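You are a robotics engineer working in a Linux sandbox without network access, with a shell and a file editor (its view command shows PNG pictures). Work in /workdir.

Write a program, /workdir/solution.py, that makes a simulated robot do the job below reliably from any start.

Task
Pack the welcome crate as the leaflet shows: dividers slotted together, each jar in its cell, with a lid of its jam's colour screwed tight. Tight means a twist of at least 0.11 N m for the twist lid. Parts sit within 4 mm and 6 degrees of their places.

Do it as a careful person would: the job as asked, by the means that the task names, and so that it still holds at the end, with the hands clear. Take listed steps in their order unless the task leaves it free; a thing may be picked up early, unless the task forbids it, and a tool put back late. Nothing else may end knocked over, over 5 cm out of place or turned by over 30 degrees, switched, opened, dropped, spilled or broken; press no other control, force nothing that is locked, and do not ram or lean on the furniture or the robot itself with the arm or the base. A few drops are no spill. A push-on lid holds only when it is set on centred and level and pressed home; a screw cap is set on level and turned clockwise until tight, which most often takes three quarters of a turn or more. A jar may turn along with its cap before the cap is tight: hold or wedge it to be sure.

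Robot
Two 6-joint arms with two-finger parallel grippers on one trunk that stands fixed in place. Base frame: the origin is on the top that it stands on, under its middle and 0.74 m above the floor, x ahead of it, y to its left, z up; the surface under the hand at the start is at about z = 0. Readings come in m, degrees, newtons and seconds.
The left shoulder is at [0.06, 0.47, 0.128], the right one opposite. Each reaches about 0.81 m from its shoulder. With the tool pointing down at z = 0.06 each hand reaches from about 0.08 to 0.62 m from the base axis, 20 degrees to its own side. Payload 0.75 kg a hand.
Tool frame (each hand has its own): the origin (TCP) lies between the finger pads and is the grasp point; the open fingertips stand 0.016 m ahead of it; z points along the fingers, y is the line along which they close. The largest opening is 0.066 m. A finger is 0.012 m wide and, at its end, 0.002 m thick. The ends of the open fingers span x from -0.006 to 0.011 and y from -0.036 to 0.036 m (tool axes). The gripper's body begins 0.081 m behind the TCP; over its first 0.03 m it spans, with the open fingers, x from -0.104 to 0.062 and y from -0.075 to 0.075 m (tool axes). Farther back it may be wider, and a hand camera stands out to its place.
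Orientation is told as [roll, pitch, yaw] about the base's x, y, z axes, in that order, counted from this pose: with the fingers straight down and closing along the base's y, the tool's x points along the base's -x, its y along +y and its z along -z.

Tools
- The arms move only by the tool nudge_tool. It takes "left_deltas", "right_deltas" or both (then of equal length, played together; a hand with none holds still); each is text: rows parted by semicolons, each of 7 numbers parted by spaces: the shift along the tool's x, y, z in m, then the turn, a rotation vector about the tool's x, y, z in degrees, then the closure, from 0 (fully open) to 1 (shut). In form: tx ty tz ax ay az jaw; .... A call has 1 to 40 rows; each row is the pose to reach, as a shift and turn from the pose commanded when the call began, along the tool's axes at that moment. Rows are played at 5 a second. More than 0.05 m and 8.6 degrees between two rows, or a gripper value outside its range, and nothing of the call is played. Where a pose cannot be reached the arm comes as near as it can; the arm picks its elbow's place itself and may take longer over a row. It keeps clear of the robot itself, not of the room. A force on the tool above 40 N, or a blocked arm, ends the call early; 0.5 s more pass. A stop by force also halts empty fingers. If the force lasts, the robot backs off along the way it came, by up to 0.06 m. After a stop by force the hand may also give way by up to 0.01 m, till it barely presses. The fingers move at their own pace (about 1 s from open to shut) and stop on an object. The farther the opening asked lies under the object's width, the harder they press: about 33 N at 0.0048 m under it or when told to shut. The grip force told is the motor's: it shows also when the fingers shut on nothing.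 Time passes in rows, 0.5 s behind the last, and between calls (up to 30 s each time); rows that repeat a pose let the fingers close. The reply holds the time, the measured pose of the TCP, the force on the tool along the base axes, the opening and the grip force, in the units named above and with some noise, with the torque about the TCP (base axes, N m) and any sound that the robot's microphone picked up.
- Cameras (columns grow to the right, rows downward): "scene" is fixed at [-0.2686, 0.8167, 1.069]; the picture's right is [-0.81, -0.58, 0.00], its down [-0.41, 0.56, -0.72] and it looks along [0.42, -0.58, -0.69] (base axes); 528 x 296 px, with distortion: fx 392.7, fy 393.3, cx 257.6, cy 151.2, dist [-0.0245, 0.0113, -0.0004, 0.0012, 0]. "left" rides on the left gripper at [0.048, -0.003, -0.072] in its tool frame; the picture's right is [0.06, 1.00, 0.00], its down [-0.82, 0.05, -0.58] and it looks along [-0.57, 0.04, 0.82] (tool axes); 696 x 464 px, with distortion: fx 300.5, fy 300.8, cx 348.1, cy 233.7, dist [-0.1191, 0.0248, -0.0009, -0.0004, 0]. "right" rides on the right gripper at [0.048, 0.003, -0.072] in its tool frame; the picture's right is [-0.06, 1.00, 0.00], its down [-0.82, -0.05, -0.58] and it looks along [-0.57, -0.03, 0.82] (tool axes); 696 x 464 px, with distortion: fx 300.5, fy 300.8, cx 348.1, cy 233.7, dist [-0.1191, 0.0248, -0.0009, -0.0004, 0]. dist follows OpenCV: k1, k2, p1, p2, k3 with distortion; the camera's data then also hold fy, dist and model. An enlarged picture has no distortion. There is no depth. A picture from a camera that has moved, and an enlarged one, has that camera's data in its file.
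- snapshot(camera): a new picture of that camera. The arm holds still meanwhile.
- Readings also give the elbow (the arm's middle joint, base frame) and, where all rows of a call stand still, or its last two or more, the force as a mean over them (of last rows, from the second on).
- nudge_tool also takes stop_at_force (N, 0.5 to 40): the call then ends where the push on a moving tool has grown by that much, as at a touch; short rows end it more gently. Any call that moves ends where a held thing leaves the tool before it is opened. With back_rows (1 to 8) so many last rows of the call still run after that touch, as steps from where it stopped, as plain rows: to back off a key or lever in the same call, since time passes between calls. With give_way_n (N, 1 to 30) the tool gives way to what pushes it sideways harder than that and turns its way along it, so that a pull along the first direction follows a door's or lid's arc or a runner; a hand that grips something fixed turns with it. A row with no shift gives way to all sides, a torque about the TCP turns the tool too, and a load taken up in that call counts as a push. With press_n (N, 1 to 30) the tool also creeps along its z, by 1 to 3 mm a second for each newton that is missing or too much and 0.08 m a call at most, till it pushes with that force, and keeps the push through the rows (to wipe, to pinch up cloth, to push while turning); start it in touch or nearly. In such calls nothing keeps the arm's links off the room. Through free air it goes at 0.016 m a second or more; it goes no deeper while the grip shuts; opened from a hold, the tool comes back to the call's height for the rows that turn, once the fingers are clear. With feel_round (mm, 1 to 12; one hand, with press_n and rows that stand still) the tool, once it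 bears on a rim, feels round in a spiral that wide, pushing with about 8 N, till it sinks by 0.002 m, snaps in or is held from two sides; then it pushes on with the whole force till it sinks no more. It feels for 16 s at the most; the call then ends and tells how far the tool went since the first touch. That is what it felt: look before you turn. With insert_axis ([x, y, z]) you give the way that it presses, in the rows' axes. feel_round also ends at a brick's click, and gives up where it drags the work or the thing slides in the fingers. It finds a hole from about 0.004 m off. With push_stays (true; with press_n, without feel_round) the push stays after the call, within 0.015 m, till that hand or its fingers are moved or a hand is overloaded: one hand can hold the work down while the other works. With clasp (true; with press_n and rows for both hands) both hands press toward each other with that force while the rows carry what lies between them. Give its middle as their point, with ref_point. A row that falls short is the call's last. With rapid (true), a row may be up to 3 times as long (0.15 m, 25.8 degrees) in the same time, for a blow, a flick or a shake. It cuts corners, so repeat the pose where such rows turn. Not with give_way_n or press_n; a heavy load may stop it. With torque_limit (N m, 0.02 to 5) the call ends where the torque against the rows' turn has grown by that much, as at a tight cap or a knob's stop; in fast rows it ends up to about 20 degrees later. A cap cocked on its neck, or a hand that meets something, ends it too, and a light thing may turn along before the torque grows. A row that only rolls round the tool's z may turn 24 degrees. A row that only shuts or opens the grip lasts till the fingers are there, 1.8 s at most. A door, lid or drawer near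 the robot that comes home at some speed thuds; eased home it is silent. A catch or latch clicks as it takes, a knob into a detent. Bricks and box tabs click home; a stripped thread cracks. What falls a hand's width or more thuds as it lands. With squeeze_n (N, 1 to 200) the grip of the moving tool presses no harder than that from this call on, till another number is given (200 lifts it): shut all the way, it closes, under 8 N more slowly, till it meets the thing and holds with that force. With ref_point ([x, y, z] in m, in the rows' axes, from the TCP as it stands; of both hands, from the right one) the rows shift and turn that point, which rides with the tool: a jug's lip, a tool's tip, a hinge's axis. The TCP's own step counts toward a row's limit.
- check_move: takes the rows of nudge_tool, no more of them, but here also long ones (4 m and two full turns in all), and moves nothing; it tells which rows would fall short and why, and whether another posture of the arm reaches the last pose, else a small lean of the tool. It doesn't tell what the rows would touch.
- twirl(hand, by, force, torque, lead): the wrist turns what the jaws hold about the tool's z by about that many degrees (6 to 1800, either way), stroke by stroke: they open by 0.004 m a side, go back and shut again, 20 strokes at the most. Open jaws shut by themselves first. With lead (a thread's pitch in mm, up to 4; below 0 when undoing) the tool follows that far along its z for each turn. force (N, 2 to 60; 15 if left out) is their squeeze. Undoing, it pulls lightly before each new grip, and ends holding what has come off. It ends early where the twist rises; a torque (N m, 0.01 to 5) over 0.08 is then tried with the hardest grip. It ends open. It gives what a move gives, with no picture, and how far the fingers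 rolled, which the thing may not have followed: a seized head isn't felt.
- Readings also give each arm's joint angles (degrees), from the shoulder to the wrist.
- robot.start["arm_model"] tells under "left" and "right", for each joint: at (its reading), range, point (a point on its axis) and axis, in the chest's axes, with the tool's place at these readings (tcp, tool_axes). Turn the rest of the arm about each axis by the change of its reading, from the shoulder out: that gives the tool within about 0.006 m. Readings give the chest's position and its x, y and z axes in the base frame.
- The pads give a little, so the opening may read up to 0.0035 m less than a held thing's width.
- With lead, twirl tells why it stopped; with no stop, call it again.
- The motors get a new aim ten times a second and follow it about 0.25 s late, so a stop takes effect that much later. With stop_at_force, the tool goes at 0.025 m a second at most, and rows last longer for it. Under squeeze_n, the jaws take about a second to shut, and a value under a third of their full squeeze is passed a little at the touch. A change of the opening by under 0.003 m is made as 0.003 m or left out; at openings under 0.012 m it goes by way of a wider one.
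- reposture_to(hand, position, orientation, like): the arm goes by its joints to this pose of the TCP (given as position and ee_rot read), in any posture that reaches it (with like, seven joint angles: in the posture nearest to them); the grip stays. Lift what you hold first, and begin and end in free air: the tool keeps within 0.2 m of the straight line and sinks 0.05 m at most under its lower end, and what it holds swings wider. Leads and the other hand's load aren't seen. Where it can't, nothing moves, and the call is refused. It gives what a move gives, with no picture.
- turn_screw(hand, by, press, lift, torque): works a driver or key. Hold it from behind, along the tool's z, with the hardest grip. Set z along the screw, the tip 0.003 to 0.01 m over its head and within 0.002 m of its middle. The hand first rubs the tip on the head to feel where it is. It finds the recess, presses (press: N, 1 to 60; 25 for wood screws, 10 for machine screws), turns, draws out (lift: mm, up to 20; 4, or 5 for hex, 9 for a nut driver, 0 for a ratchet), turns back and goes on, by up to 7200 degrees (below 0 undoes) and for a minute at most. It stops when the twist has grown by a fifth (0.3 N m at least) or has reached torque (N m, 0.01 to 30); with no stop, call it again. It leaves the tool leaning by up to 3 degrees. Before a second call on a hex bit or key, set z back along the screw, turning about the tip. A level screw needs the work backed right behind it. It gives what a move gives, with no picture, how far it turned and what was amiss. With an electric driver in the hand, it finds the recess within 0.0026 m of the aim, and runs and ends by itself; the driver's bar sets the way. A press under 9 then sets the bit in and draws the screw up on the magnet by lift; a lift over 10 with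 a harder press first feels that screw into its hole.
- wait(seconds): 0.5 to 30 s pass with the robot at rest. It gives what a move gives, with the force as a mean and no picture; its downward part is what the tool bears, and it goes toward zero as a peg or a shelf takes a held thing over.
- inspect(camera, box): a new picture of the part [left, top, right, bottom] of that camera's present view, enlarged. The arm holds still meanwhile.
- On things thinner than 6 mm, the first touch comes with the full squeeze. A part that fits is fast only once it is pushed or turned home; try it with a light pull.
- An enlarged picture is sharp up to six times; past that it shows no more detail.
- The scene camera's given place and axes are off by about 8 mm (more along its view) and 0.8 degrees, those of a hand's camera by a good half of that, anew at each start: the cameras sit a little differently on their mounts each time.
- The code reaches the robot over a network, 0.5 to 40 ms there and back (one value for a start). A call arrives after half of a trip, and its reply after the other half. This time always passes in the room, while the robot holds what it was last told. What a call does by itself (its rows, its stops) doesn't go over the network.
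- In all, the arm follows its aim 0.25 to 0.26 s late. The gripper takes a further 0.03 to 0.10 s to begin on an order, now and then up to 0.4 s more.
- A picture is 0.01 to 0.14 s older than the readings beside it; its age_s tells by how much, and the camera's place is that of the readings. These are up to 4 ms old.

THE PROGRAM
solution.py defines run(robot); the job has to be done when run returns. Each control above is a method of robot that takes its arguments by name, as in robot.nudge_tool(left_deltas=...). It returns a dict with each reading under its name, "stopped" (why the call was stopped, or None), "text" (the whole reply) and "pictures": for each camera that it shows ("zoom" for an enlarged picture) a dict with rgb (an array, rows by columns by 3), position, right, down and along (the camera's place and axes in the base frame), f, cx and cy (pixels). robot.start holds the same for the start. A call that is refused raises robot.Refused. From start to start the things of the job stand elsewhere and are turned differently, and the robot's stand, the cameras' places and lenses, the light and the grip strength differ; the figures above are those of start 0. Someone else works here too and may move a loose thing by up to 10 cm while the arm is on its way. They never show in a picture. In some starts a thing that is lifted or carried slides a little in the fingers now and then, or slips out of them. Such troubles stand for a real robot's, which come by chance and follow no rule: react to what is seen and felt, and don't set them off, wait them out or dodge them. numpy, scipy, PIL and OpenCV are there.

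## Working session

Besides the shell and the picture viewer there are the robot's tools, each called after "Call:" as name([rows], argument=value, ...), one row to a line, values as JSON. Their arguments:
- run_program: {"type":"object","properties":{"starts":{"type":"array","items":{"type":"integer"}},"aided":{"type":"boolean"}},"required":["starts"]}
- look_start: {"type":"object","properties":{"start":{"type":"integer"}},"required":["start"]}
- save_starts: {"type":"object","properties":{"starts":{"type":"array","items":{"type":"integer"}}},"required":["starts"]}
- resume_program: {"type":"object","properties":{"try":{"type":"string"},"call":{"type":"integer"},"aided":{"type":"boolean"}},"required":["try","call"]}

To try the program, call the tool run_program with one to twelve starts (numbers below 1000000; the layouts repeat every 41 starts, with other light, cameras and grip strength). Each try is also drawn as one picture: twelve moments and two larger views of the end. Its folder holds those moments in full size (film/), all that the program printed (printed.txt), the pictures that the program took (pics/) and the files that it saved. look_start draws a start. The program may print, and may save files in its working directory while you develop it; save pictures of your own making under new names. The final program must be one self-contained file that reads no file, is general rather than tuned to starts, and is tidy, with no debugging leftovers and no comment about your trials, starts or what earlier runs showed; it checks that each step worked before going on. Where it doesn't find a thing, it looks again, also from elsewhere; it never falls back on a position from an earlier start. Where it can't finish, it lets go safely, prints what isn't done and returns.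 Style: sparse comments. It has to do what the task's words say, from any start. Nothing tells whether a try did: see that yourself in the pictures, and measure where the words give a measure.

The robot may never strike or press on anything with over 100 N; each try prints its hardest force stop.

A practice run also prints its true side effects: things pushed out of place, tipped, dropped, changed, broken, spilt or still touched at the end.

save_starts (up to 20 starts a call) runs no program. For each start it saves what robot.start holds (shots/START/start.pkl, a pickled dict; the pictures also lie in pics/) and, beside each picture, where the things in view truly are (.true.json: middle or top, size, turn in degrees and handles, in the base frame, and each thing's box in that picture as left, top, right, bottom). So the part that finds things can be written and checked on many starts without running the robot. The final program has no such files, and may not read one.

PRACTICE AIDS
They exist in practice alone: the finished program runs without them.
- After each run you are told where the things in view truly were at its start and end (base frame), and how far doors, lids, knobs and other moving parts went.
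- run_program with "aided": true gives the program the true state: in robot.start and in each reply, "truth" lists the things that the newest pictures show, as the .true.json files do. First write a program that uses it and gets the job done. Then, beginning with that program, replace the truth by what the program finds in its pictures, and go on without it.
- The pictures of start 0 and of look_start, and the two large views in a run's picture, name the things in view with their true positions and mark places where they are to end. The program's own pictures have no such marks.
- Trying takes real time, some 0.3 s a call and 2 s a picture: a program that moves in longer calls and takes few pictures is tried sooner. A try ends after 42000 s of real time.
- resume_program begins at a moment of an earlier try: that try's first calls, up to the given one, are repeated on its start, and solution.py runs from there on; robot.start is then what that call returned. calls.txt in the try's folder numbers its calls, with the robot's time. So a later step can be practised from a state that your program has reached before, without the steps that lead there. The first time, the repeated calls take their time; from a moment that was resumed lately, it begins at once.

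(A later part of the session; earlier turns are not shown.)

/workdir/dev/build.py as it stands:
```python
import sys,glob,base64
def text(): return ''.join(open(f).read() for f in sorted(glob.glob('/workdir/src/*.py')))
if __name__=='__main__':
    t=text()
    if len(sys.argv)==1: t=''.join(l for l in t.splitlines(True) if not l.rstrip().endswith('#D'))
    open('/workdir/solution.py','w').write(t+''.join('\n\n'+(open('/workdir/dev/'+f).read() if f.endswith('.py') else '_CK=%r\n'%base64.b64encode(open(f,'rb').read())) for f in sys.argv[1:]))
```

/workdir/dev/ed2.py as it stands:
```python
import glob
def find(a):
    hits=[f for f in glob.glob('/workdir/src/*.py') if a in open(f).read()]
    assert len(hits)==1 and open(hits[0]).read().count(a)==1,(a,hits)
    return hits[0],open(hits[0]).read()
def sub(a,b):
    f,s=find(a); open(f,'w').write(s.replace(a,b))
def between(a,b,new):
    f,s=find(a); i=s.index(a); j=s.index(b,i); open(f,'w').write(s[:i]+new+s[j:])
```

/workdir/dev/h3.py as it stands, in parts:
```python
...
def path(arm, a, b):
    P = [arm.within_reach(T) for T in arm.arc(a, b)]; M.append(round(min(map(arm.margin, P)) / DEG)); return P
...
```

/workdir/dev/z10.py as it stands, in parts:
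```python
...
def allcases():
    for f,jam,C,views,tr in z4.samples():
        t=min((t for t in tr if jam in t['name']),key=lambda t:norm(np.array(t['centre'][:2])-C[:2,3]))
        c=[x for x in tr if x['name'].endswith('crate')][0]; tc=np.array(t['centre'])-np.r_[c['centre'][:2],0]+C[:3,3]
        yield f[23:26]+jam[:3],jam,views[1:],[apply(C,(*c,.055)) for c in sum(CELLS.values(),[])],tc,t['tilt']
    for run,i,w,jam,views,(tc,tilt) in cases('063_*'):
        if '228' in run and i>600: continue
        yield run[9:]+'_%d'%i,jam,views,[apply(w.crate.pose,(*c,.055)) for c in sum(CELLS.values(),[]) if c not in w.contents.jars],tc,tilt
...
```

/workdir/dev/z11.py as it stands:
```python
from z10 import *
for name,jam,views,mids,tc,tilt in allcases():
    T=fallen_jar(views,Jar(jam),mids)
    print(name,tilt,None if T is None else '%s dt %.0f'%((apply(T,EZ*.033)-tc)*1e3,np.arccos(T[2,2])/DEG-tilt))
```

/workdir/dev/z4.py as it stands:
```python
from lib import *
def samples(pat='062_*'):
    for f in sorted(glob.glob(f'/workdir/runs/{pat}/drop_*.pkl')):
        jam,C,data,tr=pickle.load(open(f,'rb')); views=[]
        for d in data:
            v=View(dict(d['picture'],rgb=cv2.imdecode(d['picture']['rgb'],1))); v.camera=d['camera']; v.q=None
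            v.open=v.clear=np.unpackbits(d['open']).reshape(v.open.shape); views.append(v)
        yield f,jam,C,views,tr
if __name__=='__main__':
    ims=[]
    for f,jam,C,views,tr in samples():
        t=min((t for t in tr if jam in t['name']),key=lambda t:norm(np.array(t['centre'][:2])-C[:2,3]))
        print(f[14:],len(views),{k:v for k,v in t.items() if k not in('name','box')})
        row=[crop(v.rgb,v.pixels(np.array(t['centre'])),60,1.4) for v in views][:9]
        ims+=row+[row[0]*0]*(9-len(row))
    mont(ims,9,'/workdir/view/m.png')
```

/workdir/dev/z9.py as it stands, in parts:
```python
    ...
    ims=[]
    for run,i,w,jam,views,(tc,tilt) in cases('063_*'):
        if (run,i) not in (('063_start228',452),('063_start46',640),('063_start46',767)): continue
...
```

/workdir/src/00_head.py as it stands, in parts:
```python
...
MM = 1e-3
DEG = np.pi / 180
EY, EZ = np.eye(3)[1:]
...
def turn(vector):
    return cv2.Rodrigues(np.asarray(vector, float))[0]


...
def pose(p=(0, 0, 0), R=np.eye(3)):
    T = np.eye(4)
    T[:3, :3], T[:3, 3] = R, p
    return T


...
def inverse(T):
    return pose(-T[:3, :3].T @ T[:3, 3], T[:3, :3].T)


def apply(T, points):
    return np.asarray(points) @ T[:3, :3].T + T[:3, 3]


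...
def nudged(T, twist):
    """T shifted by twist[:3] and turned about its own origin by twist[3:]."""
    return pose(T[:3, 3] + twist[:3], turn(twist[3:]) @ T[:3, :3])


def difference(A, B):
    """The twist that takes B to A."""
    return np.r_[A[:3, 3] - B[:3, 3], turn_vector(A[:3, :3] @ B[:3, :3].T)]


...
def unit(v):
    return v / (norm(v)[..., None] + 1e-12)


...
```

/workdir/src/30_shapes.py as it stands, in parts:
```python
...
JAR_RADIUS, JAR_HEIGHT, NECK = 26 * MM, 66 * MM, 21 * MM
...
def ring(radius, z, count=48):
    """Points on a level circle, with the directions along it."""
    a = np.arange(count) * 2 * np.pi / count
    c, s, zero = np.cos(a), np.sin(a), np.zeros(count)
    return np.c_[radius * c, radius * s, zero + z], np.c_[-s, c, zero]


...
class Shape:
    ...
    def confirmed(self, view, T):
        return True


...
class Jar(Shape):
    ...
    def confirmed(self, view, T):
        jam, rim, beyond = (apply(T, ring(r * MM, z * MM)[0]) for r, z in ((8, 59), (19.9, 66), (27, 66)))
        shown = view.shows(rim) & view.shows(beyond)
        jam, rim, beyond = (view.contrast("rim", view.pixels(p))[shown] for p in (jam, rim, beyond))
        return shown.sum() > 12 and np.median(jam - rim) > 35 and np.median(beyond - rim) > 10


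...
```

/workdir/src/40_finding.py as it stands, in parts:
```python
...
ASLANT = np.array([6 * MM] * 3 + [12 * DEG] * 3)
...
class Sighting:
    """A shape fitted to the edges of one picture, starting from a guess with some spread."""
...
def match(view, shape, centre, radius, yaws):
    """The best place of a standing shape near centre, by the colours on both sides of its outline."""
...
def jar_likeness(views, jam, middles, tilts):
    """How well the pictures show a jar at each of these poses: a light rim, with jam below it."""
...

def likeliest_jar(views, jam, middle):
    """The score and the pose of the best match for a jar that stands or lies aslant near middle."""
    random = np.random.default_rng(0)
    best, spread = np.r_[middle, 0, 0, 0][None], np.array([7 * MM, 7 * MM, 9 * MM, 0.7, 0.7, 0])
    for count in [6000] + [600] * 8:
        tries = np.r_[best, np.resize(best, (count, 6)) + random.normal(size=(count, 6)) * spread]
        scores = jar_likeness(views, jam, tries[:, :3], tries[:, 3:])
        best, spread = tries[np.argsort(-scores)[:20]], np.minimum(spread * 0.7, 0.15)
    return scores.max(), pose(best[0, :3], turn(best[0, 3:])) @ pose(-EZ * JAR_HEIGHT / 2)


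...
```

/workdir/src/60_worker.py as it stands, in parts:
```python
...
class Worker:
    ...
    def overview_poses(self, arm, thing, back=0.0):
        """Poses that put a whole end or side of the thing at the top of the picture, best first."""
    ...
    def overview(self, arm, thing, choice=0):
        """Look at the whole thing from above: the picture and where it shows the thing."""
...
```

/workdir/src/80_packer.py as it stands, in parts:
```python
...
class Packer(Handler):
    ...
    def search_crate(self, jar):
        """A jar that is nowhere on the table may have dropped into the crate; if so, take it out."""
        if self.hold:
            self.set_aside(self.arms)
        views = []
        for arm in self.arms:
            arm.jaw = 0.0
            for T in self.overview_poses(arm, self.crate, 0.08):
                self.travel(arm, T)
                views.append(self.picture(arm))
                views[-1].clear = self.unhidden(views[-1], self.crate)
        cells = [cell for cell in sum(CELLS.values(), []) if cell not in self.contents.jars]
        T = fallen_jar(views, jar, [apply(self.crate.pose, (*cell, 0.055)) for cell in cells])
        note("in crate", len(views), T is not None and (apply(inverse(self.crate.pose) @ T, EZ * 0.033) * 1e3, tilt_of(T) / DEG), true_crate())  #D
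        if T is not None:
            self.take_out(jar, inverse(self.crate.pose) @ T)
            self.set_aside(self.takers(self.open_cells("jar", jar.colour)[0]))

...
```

Call:
run_program(starts=[228,219,224,226,160,192], aided=true)

```text
start 228: the program ran to its end; ended at 3754 s after 2018 calls; force stops 1, the hardest at 40 N; side effects: none; picture: runs/064_start228/film.png
truly, at the start (base frame, m): welcome crate middle [0.36, -0.057, 0.023], turned 42.0 degrees; long divider middle [0.529, -0.467, 0.027], turned -113.0 degrees; short divider middle [0.492, -0.451, 0.027], turned -113.0 degrees; short divider middle [0.455, -0.435, 0.027], turned -113.0 degrees; small damson jam jar middle [0.105, -0.237, 0.033], turned 16.0 degrees; small damson jam jar middle [0.158, 0.048, 0.033], turned 117.0 degrees; small gooseberry jam jar middle [0.175, -0.037, 0.033], turned 116.0 degrees; small gooseberry jam jar middle [0.14, 0.182, 0.033], turned 35.0 degrees; small marmalade jar middle [0.47, 0.125, 0.033], turned 19.0 degrees; small marmalade jar middle [0.256, 0.202, 0.033], turned -21.0 degrees; twist lid middle [0.373, -0.488, 0.006], turned 143.0 degrees; twist lid middle [0.242, -0.377, 0.006], turned 74.0 degrees; twist lid middle [0.127, -0.596, 0.006], turned 101.0 degrees; twist lid middle [0.391, -0.23, 0.006], turned -9.0 degrees; twist lid middle [0.265, -0.484, 0.006], turned 83.0 degrees; twist lid middle [0.364, -0.313, 0.006], turned 82.0 degrees
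truly, at the end (base frame, m): welcome crate middle [0.321, -0.071, 0.023], turned 8.0 degrees; long divider middle [0.322, -0.07, 0.025], turned -172.0 degrees; short divider middle [0.352, -0.067, 0.025], turned -82.0 degrees; short divider middle [0.291, -0.074, 0.025], turned -84.0 degrees; small damson jam jar middle [0.378, -0.032, 0.039], turned -115.0 degrees; small damson jam jar middle [0.388, -0.095, 0.039], turned 86.0 degrees; small gooseberry jam jar middle [0.326, -0.101, 0.039], turned 72.0 degrees; small gooseberry jam jar middle [0.318, -0.042, 0.039], turned 129.0 degrees; small marmalade jar middle [0.263, -0.11, 0.039], turned -16.0 degrees; small marmalade jar middle [0.255, -0.049, 0.039], turned -170.0 degrees; twist lid middle [0.388, -0.095, 0.069], turned 50.0 degrees; twist lid middle [0.378, -0.032, 0.069], turned -83.0 degrees; twist lid middle [0.326, -0.101, 0.069], turned 72.0 degrees; twist lid middle [0.318, -0.042, 0.069], turned -131.0 degrees; twist lid middle [0.263, -0.11, 0.069], turned -8.0 degrees; twist lid middle [0.255, -0.049, 0.069], turned -39.0 degrees
damson jar: it slipped out of the fingers
damson jar: dropped on purpose
gooseberry jar: dropped on purpose
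gooseberry jar: the fingers missed the jar
gooseberry jar: the fingers missed the jar
gooseberry jar: the fingers missed the jar
gooseberry jar: the fingers missed the jar
gooseberry jar: the fingers missed the jar
The crate is packed.
TRUE der(1,1,25 y0) der(31,-0,25 y0) der(-30,1,25 y-2 t1) jar(62,31,39) jar(63,-33,39) jar(1,-30,39) jar(1,29,39) jar(-63,-31,39) jar(-62,31,39) lid(63,-33,69) lid(62,31,69) lid(1,-30,69) lid(1,29,69) lid(-63,-31,69) lid(-62,31,69)

start 219: the program ran to its end; ended at 1978 s after 1221 calls; force stops 0; side effects: none; picture: runs/064_start219/film.png
truly, at the start (base frame, m): welcome crate middle [0.293, -0.031, 0.023], turned -82.0 degrees; long divider middle [0.416, -0.262, 0.027], turned -75.0 degrees; short divider middle [0.378, -0.273, 0.027], turned -75.0 degrees; short divider middle [0.339, -0.283, 0.027], turned -75.0 degrees; small damson jam jar middle [0.435, 0.05, 0.033], turned 91.0 degrees; small damson jam jar middle [0.427, 0.225, 0.033], turned 173.0 degrees; small gooseberry jam jar middle [0.285, 0.201, 0.033], turned -53.0 degrees; small gooseberry jam jar middle [0.178, 0.191, 0.033], turned 54.0 degrees; small marmalade jar middle [0.35, 0.375, 0.033], turned 143.0 degrees; small marmalade jar middle [0.107, 0.034, 0.033], turned -115.0 degrees; twist lid middle [0.132, -0.236, 0.006], turned 135.0 degrees; twist lid middle [0.61, -0.307, 0.006], turned -29.0 degrees; twist lid middle [0.159, -0.138, 0.006], turned 128.0 degrees; twist lid middle [0.218, -0.396, 0.006], turned 57.0 degrees; twist lid middle [0.231, -0.239, 0.006], turned -78.0 degrees; twist lid middle [0.339, -0.426, 0.006], turned 61.0 degrees
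truly, at the end (base frame, m): welcome crate middle [0.29, -0.034, 0.023], turned -83.0 degrees; long divider middle [0.29, -0.034, 0.025], turned 97.0 degrees; short divider middle [0.286, -0.003, 0.025], turned -172.0 degrees; short divider middle [0.294, -0.065, 0.025], turned -175.0 degrees; small damson jam jar middle [0.251, 0.025, 0.039], turned 48.0 degrees; small damson jam jar middle [0.313, 0.033, 0.039], turned 171.0 degrees; small gooseberry jam jar middle [0.32, -0.028, 0.039], turned 121.0 degrees; small gooseberry jam jar middle [0.259, -0.039, 0.039], turned 179.0 degrees; small marmalade jar middle [0.265, -0.099, 0.039], turned -88.0 degrees; small marmalade jar middle [0.328, -0.092, 0.039], turned -61.0 degrees; twist lid middle [0.251, 0.025, 0.069], turned -26.0 degrees; twist lid middle [0.313, 0.033, 0.069], turned -98.0 degrees; twist lid middle [0.32, -0.028, 0.069], turned -82.0 degrees; twist lid middle [0.259, -0.039, 0.069], turned -61.0 degrees; twist lid middle [0.265, -0.099, 0.069], turned 133.0 degrees; twist lid middle [0.328, -0.092, 0.069], turned -49.0 degrees
long divider: it slipped out of the fingers
damson jar: dropped on purpose
damson jar: the jar has been moved
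gooseberry jar: dropped on purpose
The crate is packed.
TRUE der(0,-0,25 y0) der(-31,-0,25 y1) der(31,0,25 y-2) jar(-63,-32,39) jar(-64,31,39) jar(-2,31,39) jar(1,-31,39) jar(61,-33,39) jar(62,31,39) lid(-63,-32,69) lid(-64,31,69) lid(-2,31,69) lid(1,-31,69) lid(61,-33,69) lid(62,31,69)

start 224: the program ran to its end; ended at 1970 s after 1261 calls; force stops 0; side effects: none; picture: runs/064_start224/film.png
truly, at the start (base frame, m): welcome crate middle [0.405, 0.021, 0.023], turned 109.0 degrees; long divider middle [0.419, -0.385, 0.027], turned -122.0 degrees; short divider middle [0.385, -0.364, 0.027], turned -122.0 degrees; short divider middle [0.351, -0.342, 0.027], turned -122.0 degrees; small damson jam jar middle [0.187, 0.146, 0.033], turned 30.0 degrees; small damson jam jar middle [0.275, 0.181, 0.033], turned 87.0 degrees; small gooseberry jam jar middle [0.438, 0.268, 0.033], turned -151.0 degrees; small gooseberry jam jar middle [0.421, 0.368, 0.033], turned 45.0 degrees; small marmalade jar middle [0.217, 0.343, 0.033], turned -95.0 degrees; small marmalade jar middle [0.356, 0.229, 0.033], turned -170.0 degrees; twist lid middle [0.108, 0.02, 0.006], turned -100.0 degrees; twist lid middle [0.195, -0.285, 0.006], turned -94.0 degrees; twist lid middle [0.185, -0.375, 0.006], turned -163.0 degrees; twist lid middle [0.38, -0.221, 0.006], turned 178.0 degrees; twist lid middle [0.273, -0.139, 0.006], turned -77.0 degrees; twist lid middle [0.634, -0.236, 0.006], turned 83.0 degrees
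truly, at the end (base frame, m): welcome crate middle [0.232, 0.008, 0.023], turned 109.0 degrees; long divider middle [0.232, 0.008, 0.025], turned -71.0 degrees; short divider middle [0.222, 0.038, 0.025], turned 21.0 degrees; short divider middle [0.241, -0.021, 0.025], turned -161.0 degrees; small damson jam jar middle [0.181, 0.058, 0.039], turned -21.0 degrees; small damson jam jar middle [0.241, 0.079, 0.039], turned 39.0 degrees; small gooseberry jam jar middle [0.203, -0.004, 0.039], turned 137.0 degrees; small gooseberry jam jar middle [0.263, 0.017, 0.039], turned 4.0 degrees; small marmalade jar middle [0.28, -0.04, 0.039], turned 85.0 degrees; small marmalade jar middle [0.222, -0.059, 0.039], turned -105.0 degrees; twist lid middle [0.241, 0.079, 0.069], turned 18.0 degrees; twist lid middle [0.181, 0.058, 0.069], turned 103.0 degrees; twist lid middle [0.263, 0.017, 0.069], turned 56.0 degrees; twist lid middle [0.203, -0.004, 0.069], turned 41.0 degrees; twist lid middle [0.28, -0.04, 0.069], turned 97.0 degrees; twist lid middle [0.222, -0.059, 0.069], turned -19.0 degrees
damson jar: dropped on purpose
damson jar: the jar has been moved
gooseberry jar: dropped on purpose
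The crate is packed.
TRUE der(-0,0,25 y0) der(32,-0,25 y2) der(-30,1,25 y0) jar(64,32,39) jar(64,-32,39) jar(-2,31,39) jar(-2,-32,39) jar(-61,-30,39) jar(-60,31,39) lid(64,-32,69) lid(64,32,69) lid(-2,-32,69) lid(-2,31,69) lid(-61,-30,69) lid(-60,31,69)

start 226: the program ran to its end; ended at 2058 s after 1285 calls; force stops 0; side effects: none; picture: runs/064_start226/film.png
truly, at the start (base frame, m): welcome crate middle [0.197, -0.046, 0.023], turned -12.0 degrees; long divider middle [0.525, -0.284, 0.027], turned -64.0 degrees; short divider middle [0.489, -0.302, 0.027], turned -64.0 degrees; short divider middle [0.453, -0.32, 0.027], turned -64.0 degrees; small damson jam jar middle [0.216, 0.138, 0.033], turned 139.0 degrees; small damson jam jar middle [0.319, 0.105, 0.033], turned 1.0 degrees; small gooseberry jam jar middle [0.083, 0.268, 0.033], turned -68.0 degrees; small gooseberry jam jar middle [0.266, 0.468, 0.033], turned 31.0 degrees; small marmalade jar middle [0.088, 0.139, 0.033], turned -68.0 degrees; small marmalade jar middle [0.277, 0.311, 0.033], turned 74.0 degrees; twist lid middle [0.187, -0.278, 0.006], turned 101.0 degrees; twist lid middle [0.315, -0.356, 0.006], turned 94.0 degrees; twist lid middle [0.404, -0.142, 0.006], turned 122.0 degrees; twist lid middle [0.266, -0.205, 0.006], turned -126.0 degrees; twist lid middle [0.188, -0.386, 0.006], turned -168.0 degrees; twist lid middle [0.048, -0.314, 0.006], turned 131.0 degrees
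truly, at the end (base frame, m): welcome crate middle [0.255, -0.041, 0.023], turned -13.0 degrees; long divider middle [0.254, -0.041, 0.025], turned -13.0 degrees; short divider middle [0.224, -0.034, 0.025], turned 74.0 degrees; short divider middle [0.284, -0.048, 0.025], turned 78.0 degrees; small damson jam jar middle [0.186, -0.056, 0.039], turned 6.0 degrees; small damson jam jar middle [0.2, 0.005, 0.039], turned 20.0 degrees; small gooseberry jam jar middle [0.247, -0.073, 0.039], turned -74.0 degrees; small gooseberry jam jar middle [0.26, -0.011, 0.039], turned -9.0 degrees; small marmalade jar middle [0.307, -0.086, 0.039], turned -80.0 degrees; small marmalade jar middle [0.322, -0.024, 0.039], turned -94.0 degrees; twist lid middle [0.186, -0.056, 0.069], turned -34.0 degrees; twist lid middle [0.2, 0.005, 0.069], turned 2.0 degrees; twist lid middle [0.247, -0.073, 0.069], turned -22.0 degrees; twist lid middle [0.26, -0.011, 0.069], turned 89.0 degrees; twist lid middle [0.322, -0.024, 0.069], turned 61.0 degrees; twist lid middle [0.307, -0.086, 0.069], turned -69.0 degrees
damson jar: it slipped out of the fingers
damson jar: dropped on purpose
gooseberry jar: dropped on purpose
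The crate is packed.
TRUE der(-1,-0,25 y0) der(-32,-0,25 y-3) der(30,-0,25 y1) jar(-64,-30,39) jar(-64,32,39) jar(-1,-33,39) jar(-2,30,39) jar(61,-32,39) jar(61,32,39) lid(-64,-30,69) lid(-64,32,69) lid(-1,-33,69) lid(-2,30,69) lid(61,32,69) lid(61,-32,69)

start 160: the program ran to its end; ended at 1671 s after 1174 calls; force stops 0; side effects: none; picture: runs/064_start160/film.png
truly, at the start (base frame, m): welcome crate middle [0.437, -0.065, 0.023], turned -5.0 degrees; long divider middle [0.451, -0.36, 0.027], turned -58.0 degrees; short divider middle [0.417, -0.381, 0.027], turned -58.0 degrees; short divider middle [0.383, -0.402, 0.027], turned -58.0 degrees; small damson jam jar middle [0.259, -0.101, 0.033], turned -70.0 degrees; small damson jam jar middle [0.233, 0.062, 0.033], turned -71.0 degrees; small gooseberry jam jar middle [0.43, 0.16, 0.033], turned -114.0 degrees; small gooseberry jam jar middle [0.56, 0.255, 0.033], turned 99.0 degrees; small marmalade jar middle [0.335, 0.128, 0.033], turned -172.0 degrees; small marmalade jar middle [0.169, 0.375, 0.033], turned -121.0 degrees; twist lid middle [0.428, -0.192, 0.006], turned -44.0 degrees; twist lid middle [0.293, -0.471, 0.006], turned -43.0 degrees; twist lid middle [0.122, -0.329, 0.006], turned 69.0 degrees; twist lid middle [0.302, -0.217, 0.006], turned -140.0 degrees; twist lid middle [0.256, -0.304, 0.006], turned 78.0 degrees; twist lid middle [0.115, -0.015, 0.006], turned -72.0 degrees
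truly, at the end (base frame, m): welcome crate middle [0.255, -0.059, 0.023], turned -5.0 degrees; long divider middle [0.255, -0.059, 0.025], turned -5.0 degrees; short divider middle [0.224, -0.056, 0.025], turned 85.0 degrees; short divider middle [0.286, -0.061, 0.025], turned 84.0 degrees; small damson jam jar middle [0.321, -0.034, 0.039], turned -136.0 degrees; small damson jam jar middle [0.316, -0.095, 0.039], turned -81.0 degrees; small gooseberry jam jar middle [0.26, -0.028, 0.039], turned -163.0 degrees; small gooseberry jam jar middle [0.254, -0.089, 0.039], turned 37.0 degrees; small marmalade jar middle [0.192, -0.085, 0.039], turned -41.0 degrees; small marmalade jar middle [0.197, -0.021, 0.039], turned 149.0 degrees; twist lid middle [0.321, -0.034, 0.069], turned 172.0 degrees; twist lid middle [0.316, -0.095, 0.069], turned -159.0 degrees; twist lid middle [0.254, -0.089, 0.069], turned -86.0 degrees; twist lid middle [0.26, -0.028, 0.069], turned 74.0 degrees; twist lid middle [0.197, -0.021, 0.069], turned -44.0 degrees; twist lid middle [0.192, -0.085, 0.069], turned -153.0 degrees
short divider: it slipped out of the fingers
damson jar: it slipped out of the fingers
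damson jar: dropped on purpose
marmalade jar: it slipped out of the fingers
The crate is packed.
TRUE der(0,0,25 y0) der(-31,0,25 y0 t1) der(31,1,25 y-1) jar(64,31,39) jar(64,-31,39) jar(2,31,39) jar(2,-30,39) jar(-60,-31,39) jar(-61,33,39) lid(64,31,69) lid(64,-31,69) lid(2,-30,69) lid(2,31,69) lid(-61,33,69) lid(-60,-31,69)

start 192: the program ran to its end; ended at 2111 s after 1336 calls; force stops 0; side effects: none; picture: runs/064_start192/film.png
truly, at the start (base frame, m): welcome crate middle [0.198, -0.127, 0.023], turned 17.0 degrees; long divider middle [0.465, -0.444, 0.027], turned -121.0 degrees; short divider middle [0.43, -0.423, 0.027], turned -121.0 degrees; short divider middle [0.396, -0.402, 0.027], turned -121.0 degrees; small damson jam jar middle [0.251, 0.014, 0.033], turned -79.0 degrees; small damson jam jar middle [0.374, -0.117, 0.033], turned -159.0 degrees; small gooseberry jam jar middle [0.549, 0.223, 0.033], turned 38.0 degrees; small gooseberry jam jar middle [0.226, 0.35, 0.033], turned -91.0 degrees; small marmalade jar middle [0.171, 0.141, 0.033], turned 90.0 degrees; small marmalade jar middle [0.393, 0.006, 0.033], turned 114.0 degrees; twist lid middle [0.224, -0.51, 0.006], turned 68.0 degrees; twist lid middle [0.357, -0.554, 0.006], turned 115.0 degrees; twist lid middle [0.284, -0.275, 0.006], turned 114.0 degrees; twist lid middle [0.208, -0.32, 0.006], turned -167.0 degrees; twist lid middle [0.15, 0.037, 0.006], turned 119.0 degrees; twist lid middle [0.089, -0.299, 0.006], turned -94.0 degrees
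truly, at the end (base frame, m): welcome crate middle [0.198, -0.12, 0.023], turned 16.0 degrees; long divider middle [0.198, -0.12, 0.025], turned -164.0 degrees; short divider middle [0.228, -0.111, 0.025], turned -75.0 degrees; short divider middle [0.168, -0.128, 0.025], turned -78.0 degrees; small damson jam jar middle [0.266, -0.132, 0.039], turned -39.0 degrees; small damson jam jar middle [0.248, -0.072, 0.039], turned -167.0 degrees; small gooseberry jam jar middle [0.19, -0.092, 0.039], turned -31.0 degrees; small gooseberry jam jar middle [0.206, -0.15, 0.039], turned 71.0 degrees; small marmalade jar middle [0.13, -0.106, 0.039], turned -161.0 degrees; small marmalade jar middle [0.146, -0.166, 0.039], turned 119.0 degrees; twist lid middle [0.248, -0.072, 0.069], turned -11.0 degrees; twist lid middle [0.266, -0.132, 0.069], turned 47.0 degrees; twist lid middle [0.206, -0.15, 0.069], turned -6.0 degrees; twist lid middle [0.19, -0.092, 0.069], turned 58.0 degrees; twist lid middle [0.146, -0.166, 0.069], turned -32.0 degrees; twist lid middle [0.13, -0.106, 0.069], turned -50.0 degrees
damson jar: dropped on purpose
gooseberry jar: the jar has been moved
marmalade jar: dropped on purpose
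marmalade jar: the fingers missed the jar
The crate is packed.
TRUE der(0,0,25 y0) der(31,0,25 y-1) der(-31,1,25 y-4) jar(62,-30,39) jar(61,32,39) jar(0,29,39) jar(-1,-31,39) jar(-62,32,39) jar(-63,-30,39) lid(61,32,69) lid(62,-30,69) lid(-1,-31,69) lid(0,29,69) lid(-63,-30,69) lid(-62,32,69)
```

```bash
cd /workdir; for s in 228 192; do echo "== $s"; grep -E "DROPPED|in crate|TROUBLE|LOST|CUT|grab jar" runs/064_start$s/notes.txt | cut -c1-260 | head -40; done;  grep -A12 "in crate" runs/064_start228/notes.txt | sed -n 15,28p | cut -c1-200
```

```text
== 228
[277] grab jar right -10 [0.2  0.38 0.62] width 41.4
[279] CUT ['stopped in row 14 (right hand): the held thing left the tool; the commanded pose is now the measured one'] [229.2  -99.41 178.06]
[279] TROUBLE damson jar it slipped out of the fingers 
[298] grab jar right -10 [-0.12  0.88 -0.12] width 41.2
[335] grab jar right 0 [0.18 0.32 0.63] width 42.0
[339] DROPPED at 0.057802651943946695 0.01375198333118836
[339] TROUBLE damson jar dropped on purpose 
[465] in crate 8 (array([61.81, 29.59, 60.1 ]), np.float64(53.217660596337154)) TRUE der(-0,1,25 y0 t1) der(31,1,25 y1) der(-31,1,25 y1) jar(61,31,39) jar(-63,-34,58 t46)
[478] grab jar right -30 [ 0.1   0.58 -1.67] width 42.2
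[505] grab jar right 0 [ 0.25 -0.89 -1.04] width 41.2
[546] grab jar left -10 [ 0.2  -0.72 -0.12] width 41.4
[550] DROPPED at 0.05476756912923416 -0.028608769432307363
[550] TROUBLE gooseberry jar dropped on purpose 
[684] in crate 8 (array([ 65.85, -23.66,  52.9 ]), np.float64(62.57060769908074)) TRUE der(1,0,25 y0) der(31,0,25 y1) der(-30,-0,25 y-9) jar(61,31,39) jar(63,-31,39) jar(-62,33,56 t49)
[702] grab jar left -30 [-3.94 -1.54 -0.04] width 0.0
[705] TROUBLE gooseberry jar the fingers missed the jar 
[843] in crate 8 (array([ 72.17, -12.29,  52.23]), np.float64(64.80089162073355)) TRUE der(0,0,25 y0) der(31,1,25 y1) der(-30,0,25 y-8) jar(61,32,39) jar(63,-30,39) jar(-64,33,56 t44)
[857] TROUBLE gooseberry jar the fingers missed the jar 
[993] in crate 8 (array([ 68.82, -20.07,  49.81]), np.float64(63.312227047820336)) TRUE der(1,-0,25 y0) der(31,1,25 y1) der(-30,0,25 y-9) jar(61,32,39) jar(63,-30,39) jar(-64,33,56 t42)
[1009] grab jar left 30 [ 1.19  1.29 -5.57] width 47.1
[1012] TROUBLE gooseberry jar the fingers missed the jar 
[1148] in crate 8 (array([ 64.16, -17.53,  54.86]), np.float64(35.46199059970124)) TRUE der(1,-0,25 y0) der(31,-0,25 y0) der(-30,0,25 y-9) jar(62,31,39) jar(63,-31,39) jar(-66,31,57 t39)
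[1162] TROUBLE gooseberry jar the fingers missed the jar 
[1295] in crate 8 (array([ 71.66, -25.88,  50.64]), np.float64(62.08598486513983)) TRUE der(1,-0,25 y0) der(31,-0,25 y0) der(-30,0,25 y-9) jar(62,31,39) jar(63,-32,39) jar(-65,32,56 t41)
[1314] grab jar left -30 [-3.45 -1.23 -1.68] width 0.0
[1317] TROUBLE gooseberry jar the fingers missed the jar 
[1453] in crate 8 (array([ 71.92, -24.8 ,  39.28]), np.float64(1.8040658073737859)) TRUE der(1,-1,25 y0) der(32,0,25 y1) der(-30,-1,25 y-6) jar(62,31,39) jar(64,-31,39) jar(-64,28,39)
[1465] grab jar right 0 [-2.32  0.67  0.99] width 42.4
[1489] grab jar right 0 [ 0.2  -0.53 -0.46] width 41.6
[1523] grab jar right 0 [-0.05  0.35  2.28] width 43.7
[1560] grab jar left -10 [0.09 0.14 0.76] width 41.4
[1598] grab jar left 30 [ 0.84  0.99 -0.45] width 41.6
[1681] CUT ['stopped in row 3 (right hand): the force on the tool passed its limit at 40 N (the readings are from after the stop); the commanded pose is now the measured one'] [379.69 -28.45  92.66]
== 192
[233] grab jar right 0 [-0.02  0.28  0.65] width 41.6
[275] grab jar right 0 [ 0.06 -0.83 -0.55] width 41.6
[279] DROPPED at -0.001059129262339864 -0.04889433039341404
[279] TROUBLE damson jar dropped on purpose 
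[399] in crate 6 (array([ -3.98, -24.45,  57.97]), np.float64(45.67162250220781)) TRUE der(1,-0,25 y0 t1) der(31,0,25 y-1 t1) der(-30,0,25 y0) jar(2,25,58 t47) jar(62,32,39)
[413] grab jar right -30 [-0.02  0.01 -0.83] width 42.1
[436] grab jar right 0 [-0.17  0.27 -0.42] width 41.6
[470] TROUBLE gooseberry jar the jar has been moved 
[486] grab jar left 20 [-0.46 -0.51  0.26] width 41.6
[520] grab jar left -30 [-0.31  0.08  0.2 ] width 41.9
[566] grab jar left 20 [-0.29 -0.91 -0.06] width 41.3
[570] DROPPED at 0.0578845715503008 -0.04575967013037972
[570] TROUBLE marmalade jar dropped on purpose 
[696] in crate 6 (array([ 52.58, -23.  ,  54.37]), np.float64(38.9536655156296)) TRUE der(1,-0,25 y0 t2) der(32,0,25 y-2) der(-30,0,25 y-1 t1) jar(60,-33,39) jar(62,32,39) jar(1,31,39) jar(-0,-30,39) jar(-57,25,58 t45)
[711] grab jar right -20 [-0.04  0.03 -0.12] width 48.1
[714] TROUBLE marmalade jar the fingers missed the jar 
[836] in crate 6 (array([ 55.46, -24.13,  57.84]), np.float64(44.90394676590533)) TRUE der(1,-0,25 y0 t2) der(32,0,25 y-2) der(-30,0,25 y-3) jar(60,-33,39) jar(62,32,39) jar(1,31,39) jar(-0,-30,39) jar(-57,25,58 t46)
[852] grab jar right 30 [-0.61 -0.12 -1.91] width 41.6
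[874] grab jar right 0 [ 0.09 -0.41 -0.07] width 41.6
[913] grab jar right 0 [-0.41 -0.18 -3.47] width 41.1
[684] in crate 8 (array([ 65.85, -23.66,  52.9 ]), np.float64(62.57060769908074)) TRUE der(1,0,25 y0) der(31,0,25 y1) der(-30,-0,25 y-9) jar(61,31,39) jar(63,-31,39) jar(-62,33,56 t49)
[690] measure crate 0.80 0.46 [-0.06  0.29  0.55] -0.24011221394562 doubt [0.27 0.27 0.18]
[694] measure crate 0.69 0.40 [-0.5   0.33  0.15] -0.19681336064672017 doubt [0.31 0.3  0.24]
[695]   lower [ 0.25  1.26 -0.26] Fz 0.5
[696]   lower [0.82 0.89 0.69] Fz 3.0
[697]   lower [1.56 1.39 0.75] Fz 3.5
[700]   settled 1.2 [ 0.37  0.1  -0.29] elbow 87
[702] grab jar left -30 [-3.94 -1.54 -0.04] width 0.0
[705] TROUBLE gooseberry jar the fingers missed the jar 
[705] ===== gooseberry jar t 1241.3
[710] search right [ 0.52 -0.59  0.25] 1.078326125848899
[715] search left [0.4  0.81 0.25] 0.97726320794818
[719] search left [0.31 0.72 0.25] 0.747813520196383
--
```

```bash
cd /workdir/dev; sed -i "s/cases('063_\*'):\$/cases(sys.argv[1]):/; s/if (run,i) not in .*: continue/if str(i) not in sys.argv[2:]: continue/" z9.py; python z9.py '064_start2[2]8' 684 843 1453
```

```text
064_start228 684 [0.2  0.13 0.08 0.01] [-4.15 -9.09 -3.23] 63.72086550243554 49
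   cos 0.82 agr 0.47 seen 1.00 False [-7.11 -6.69 -5.56] 63
   cos -0.02 agr 0.00 seen 0.00 False [-4.15 -9.09 -3.23] 64
   cos 0.17 agr 0.00 seen 0.00 False [-4.15 -9.09 -3.23] 64
   cos 0.77 agr 0.36 seen 1.00 False [-2.52 -6.06 -0.91] 55
   cos -0.16 agr 0.00 seen 0.00 True [-4.15 -9.09 -3.23] 64
   cos -0.01 agr 0.00 seen 0.00 False [-4.15 -9.09 -3.23] 64
   cos 0.66 agr 0.38 seen 1.00 False [-3.49 -6.84 -0.06] 61
   cos 0.36 agr 0.50 seen 1.00 False [-0.66 -7.95 -2.9 ] 58
064_start228 843 [0.2  0.09 0.05 0.02] [-3.98 -6.56 -5.99] 34.812888831174824 44
   cos 0.42 agr 0.64 seen 0.39 False [-1.52 -6.3  -7.47] 37
   cos 0.98 agr 0.89 seen 1.00 True [-2.78 -7.29 -2.99] 39
   cos 0.71 agr 0.76 seen 1.00 True [-1.82 -8.43 -0.35] 38
   cos 0.16 agr 0.00 seen 0.00 False [-3.98 -6.56 -5.99] 35
   cos 0.44 agr 0.83 seen 0.83 False [-3.14 -7.46 -7.37] 36
   cos 0.99 agr 1.00 seen 1.00 True [-3.54 -7.61 -2.87] 38
   cos 0.54 agr 0.66 seen 1.00 False [ -2.24 -11.21  -1.84] 39
   cos 0.07 agr 0.00 seen 0.00 False [-3.98 -6.56 -5.99] 35
064_start228 1453 [0.47 0.07 0.07 0.01] [-11.    -1.96  -1.97] 9.515396009684368 0
   cos 0.83 agr 0.89 seen 0.65 True [-7.98 -2.74  0.97] 3
   cos 0.77 agr 0.86 seen 1.00 True [-7.9  -3.8   3.39] 2
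   cos 0.78 agr 0.98 seen 1.00 True [-6.65 -4.48 -1.01] 1
   cos 1.00 agr 0.98 seen 1.00 True [-13.01  -1.39  -0.74] 13
   cos 0.78 agr 0.74 seen 1.00 True [-8.75 -3.21  1.  ] 4
   cos 0.79 agr 0.86 seen 1.00 True [-7.83 -3.6   2.15] 2
   cos 0.90 agr 1.00 seen 1.00 True [-8.72 -3.29 -1.6 ] 4
   cos 0.77 agr 0.90 seen 1.00 True [-11.04  -2.37  -3.55] 1
```

View /workdir/view/m.png

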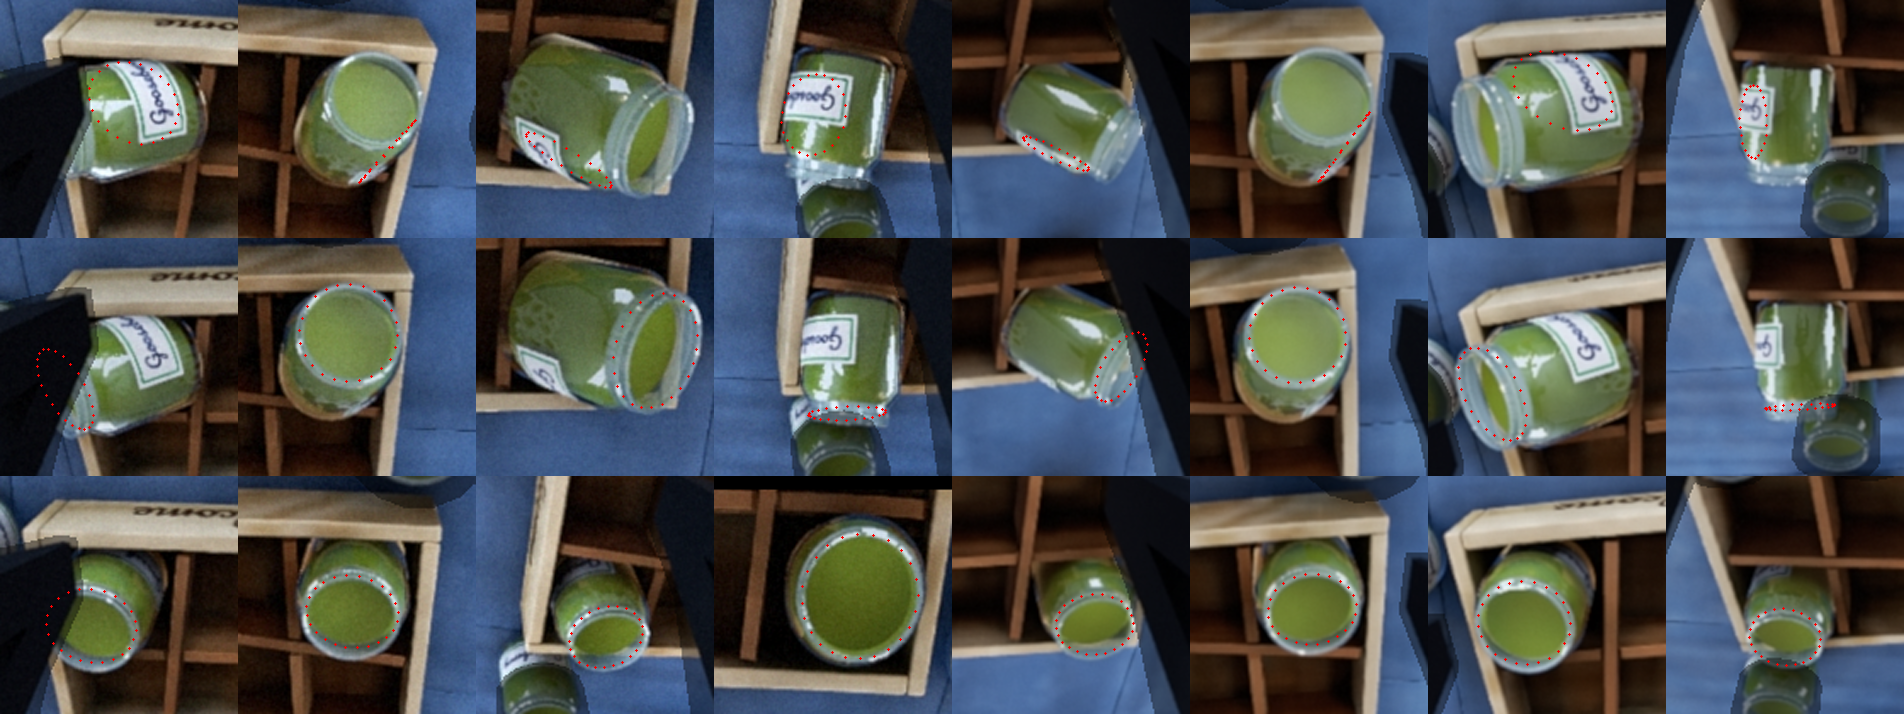

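```bash
cd /workdir; python - <<'EOF'
import sys; sys.path.insert(0,'dev')
from ed2 import *
f,s=find("def likeliest_jar("); s=s[:s.index("def likeliest_jar(")]+'''def likeliest_jar(views, jam, middle, tilt):
    """The score and the pose of the best match for a jar with about this middle and tilt."""
    random = np.random.default_rng(0)
    best, spread = np.r_[middle, tilt][None], np.array([7 * MM, 7 * MM, 9 * MM, 0.2, 0.2, 0])
    for count in [1200] + [300] * 7:
        tries = np.r_[best, np.resize(best, (count, 6)) + random.normal(size=(count, 6)) * spread]
        scores = jar_likeness(views, jam, tries[:, :3], tries[:, 3:])
        best, spread = tries[np.argsort(-scores)[:15]], spread * 0.7
    return scores.max(), pose(best[0, :3], turn(best[0, 3:])) @ pose(-EZ * JAR_HEIGHT / 2)


def fitted_to_mouth(views, jar, score, T):
    """A label can pass for a rim, so a match counts for more where pictures show the jam in its mouth."""
    for _ in range(2):
        facing = {view: unit(apply(inverse(T), view.eye) - EZ * JAR_HEIGHT)[2] for view in views}
        fits = [(view, Sighting(view, jar, T, ASLANT, 4 * MM, clear=view.clear)) for view in views if facing[view] > .5]
        fits = [(view, s.pose) for view, s in fits if s.agrees > 0.7 and jar.confirmed(view, s.pose)]
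        steps = [difference(P, T) for view, P in fits if facing[view] < 0.9]
        if steps:
            T = nudged(T, np.mean(steps, 0))
    return score * (1 + len(fits)), T


def fallen_jar(views, jar, middles):
    """The pose of a jar that has dropped in at one of these places; None if the pictures show none."""
    tilts = [np.zeros(3), *ring(48 * DEG, 0, 8)[0]]
    matches = sorted((likeliest_jar(views, jar.colour, *start) for start in product(middles, tilts)),
                     key=lambda match: -match[0])
    score, T = max((fitted_to_mouth(views, jar, *match) for match in matches[:8]), key=lambda match: match[0])
    return T if score > 0.1 else None
'''
open(f,'w').write(s)
sub('''        views = []
        for arm in self.arms:
            arm.jaw = 0.0
            for T in self.overview_poses(arm, self.crate, 0.08):''','''        views = []
        for arm in self.arms:
            arm.jaw = 0.0
            self.overview(arm, self.crate)
            for T in self.overview_poses(arm, self.crate, 0.08):''')
EOF
cd dev; sed -i "s/cases('063_\*')/cases('06[34]_*')/; s/if '228' in run and i>600/if '063_start228' in run and i>600/" z10.py; time python z11.py
```

```text
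213dam 49 [ 0.8   1.19 -1.98] dt -1
213mar 53 [-1.72  0.5   4.27] dt -1
219dam 52 [ 0.87  0.93 -1.64] dt -1
219mar 54 [-0.42  0.09 -3.36] dt -2
221dam 0 [-0.43  0.15  1.46] dt 0
221goo 44 [-0.72  3.36 -3.03] dt -5
46/dam 52 [-0.29  0.6  -1.03] dt -1
46/goo 51 [0.71 0.64 4.57] dt -1
554dam 58 [ 0.59  2.4  -4.29] dt -10
213_402 0 [ 0.7   0.4  -0.33] dt 0
213_702 47 [ 0.78 -0.6  -3.03] dt -2
219_418 0 [ 0.13 -0.37 -0.07] dt 1
219_579 0 [-0.64  1.19  1.55] dt 2
228_452 50 [-0.04  1.37 -5.6 ] dt -4
228_583 50 [ -7.44 -14.87  -5.88] dt -17
230_445 0 [1.05 0.11 0.47] dt 1
230_729 52 [ 1.13 -0.53  1.33] dt 1
46_640 48 [ 0.31 -0.22  2.61] dt 1
46_767 48 [ 0.52 -0.14  2.49] dt 1
554_533 49 [-0.79 -0.21  1.66] dt -1
554_790 53 [ 1.45 -0.59 -2.18] dt -2
160_507 0 [ 0.71 -0.18  0.74] dt 0
192_399 47 [ 2.45 -0.68  0.34] dt -1
192_696 45 [0.2  0.38 1.51] dt -1
192_836 46 [1.96 0.77 0.13] dt -1
219_429 49 [ 0.64 -2.17 -0.62] dt -2
219_655 58 [-0.84  0.36  2.09] dt -1
224_389 0 [0.8  0.14 1.04] dt 1
224_704 46 [-1.21  1.72  4.9 ] dt -0
226_525 52 [-0.04  0.08 -2.25] dt -2
226_797 45 [-0.12 -0.46  0.64] dt -2
228_465 46 [1.43 3.55 1.07] dt 5
228_684 49 [-1.73  0.96 -6.45] dt -10
228_843 44 [-2.13 -9.55 -0.65] dt -3
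228_993 42 [ 1.85 -6.82  4.49] dt -3
228_1148 39 [  3.95 -10.26  -2.3 ] dt -4
228_1295 41 [ 0.96 -1.36  7.96] dt 0
228_1453 0 [-7.18 -3.38  0.28] dt 2
real	4m24.670s
user	4m22.505s
sys	0m1.216s
```

```bash
cd /workdir; python dev/build.py && python -m py_compile solution.py && python dev/lint.py; grep -nE "note\(|truth|#D|true_|checkpoint|pickle|open\(|traceback|tilt_of" solution.py; awk 'length>120' solution.py; wc -l solution.py; grep -n "#" solution.py; mkdir -p bak/065 && cp solution.py bak/065/ && cp -r src bak/065/
```

```text
unused top run 2576
unused local confirmed view 631
unused local confirmed T 631
unused local outline eye 752
longest [(114, 1719), (114, 1794), (115, 1623), (115, 1659), (115, 1782), (115, 2370), (116, 2434), (117, 914), (117, 2404), (118, 1617), (119, 1784), (120, 995)]
2582 solution.py
19:# ---------------------------------------------------------------- geometry
112:# ---------------------------------------------------------------- arms
125:# Calibration of an arm: joint offsets, sag of shoulder and elbow, shift of the base,
126:# the camera's shift and turn on the hand, and the tilt of the base.
420:# ---------------------------------------------------------------- pictures
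422:# Cross sections of a finger: z, x from, x to, and y from, y to beyond the half opening.
428:# Hue from, hue to, least saturation, least brightness, and a typical colour.
438:# Mixes of red, green and blue that tell a thing from a ground other than the table.
552:# ---------------------------------------------------------------- shapes
795:# ---------------------------------------------------------------- finding things
1012:# ---------------------------------------------------------------- the table's things
1138:# ---------------------------------------------------------------- free space
1264:# ---------------------------------------------------------------- moving and looking
1267:# Postures of the right arm, mirrored for the left: heading, reach, roll, lean, height.
1513:# ---------------------------------------------------------------- choosing grasps and places
1828:# ---------------------------------------------------------------- taking and setting down
2376:# ---------------------------------------------------------------- the job
```

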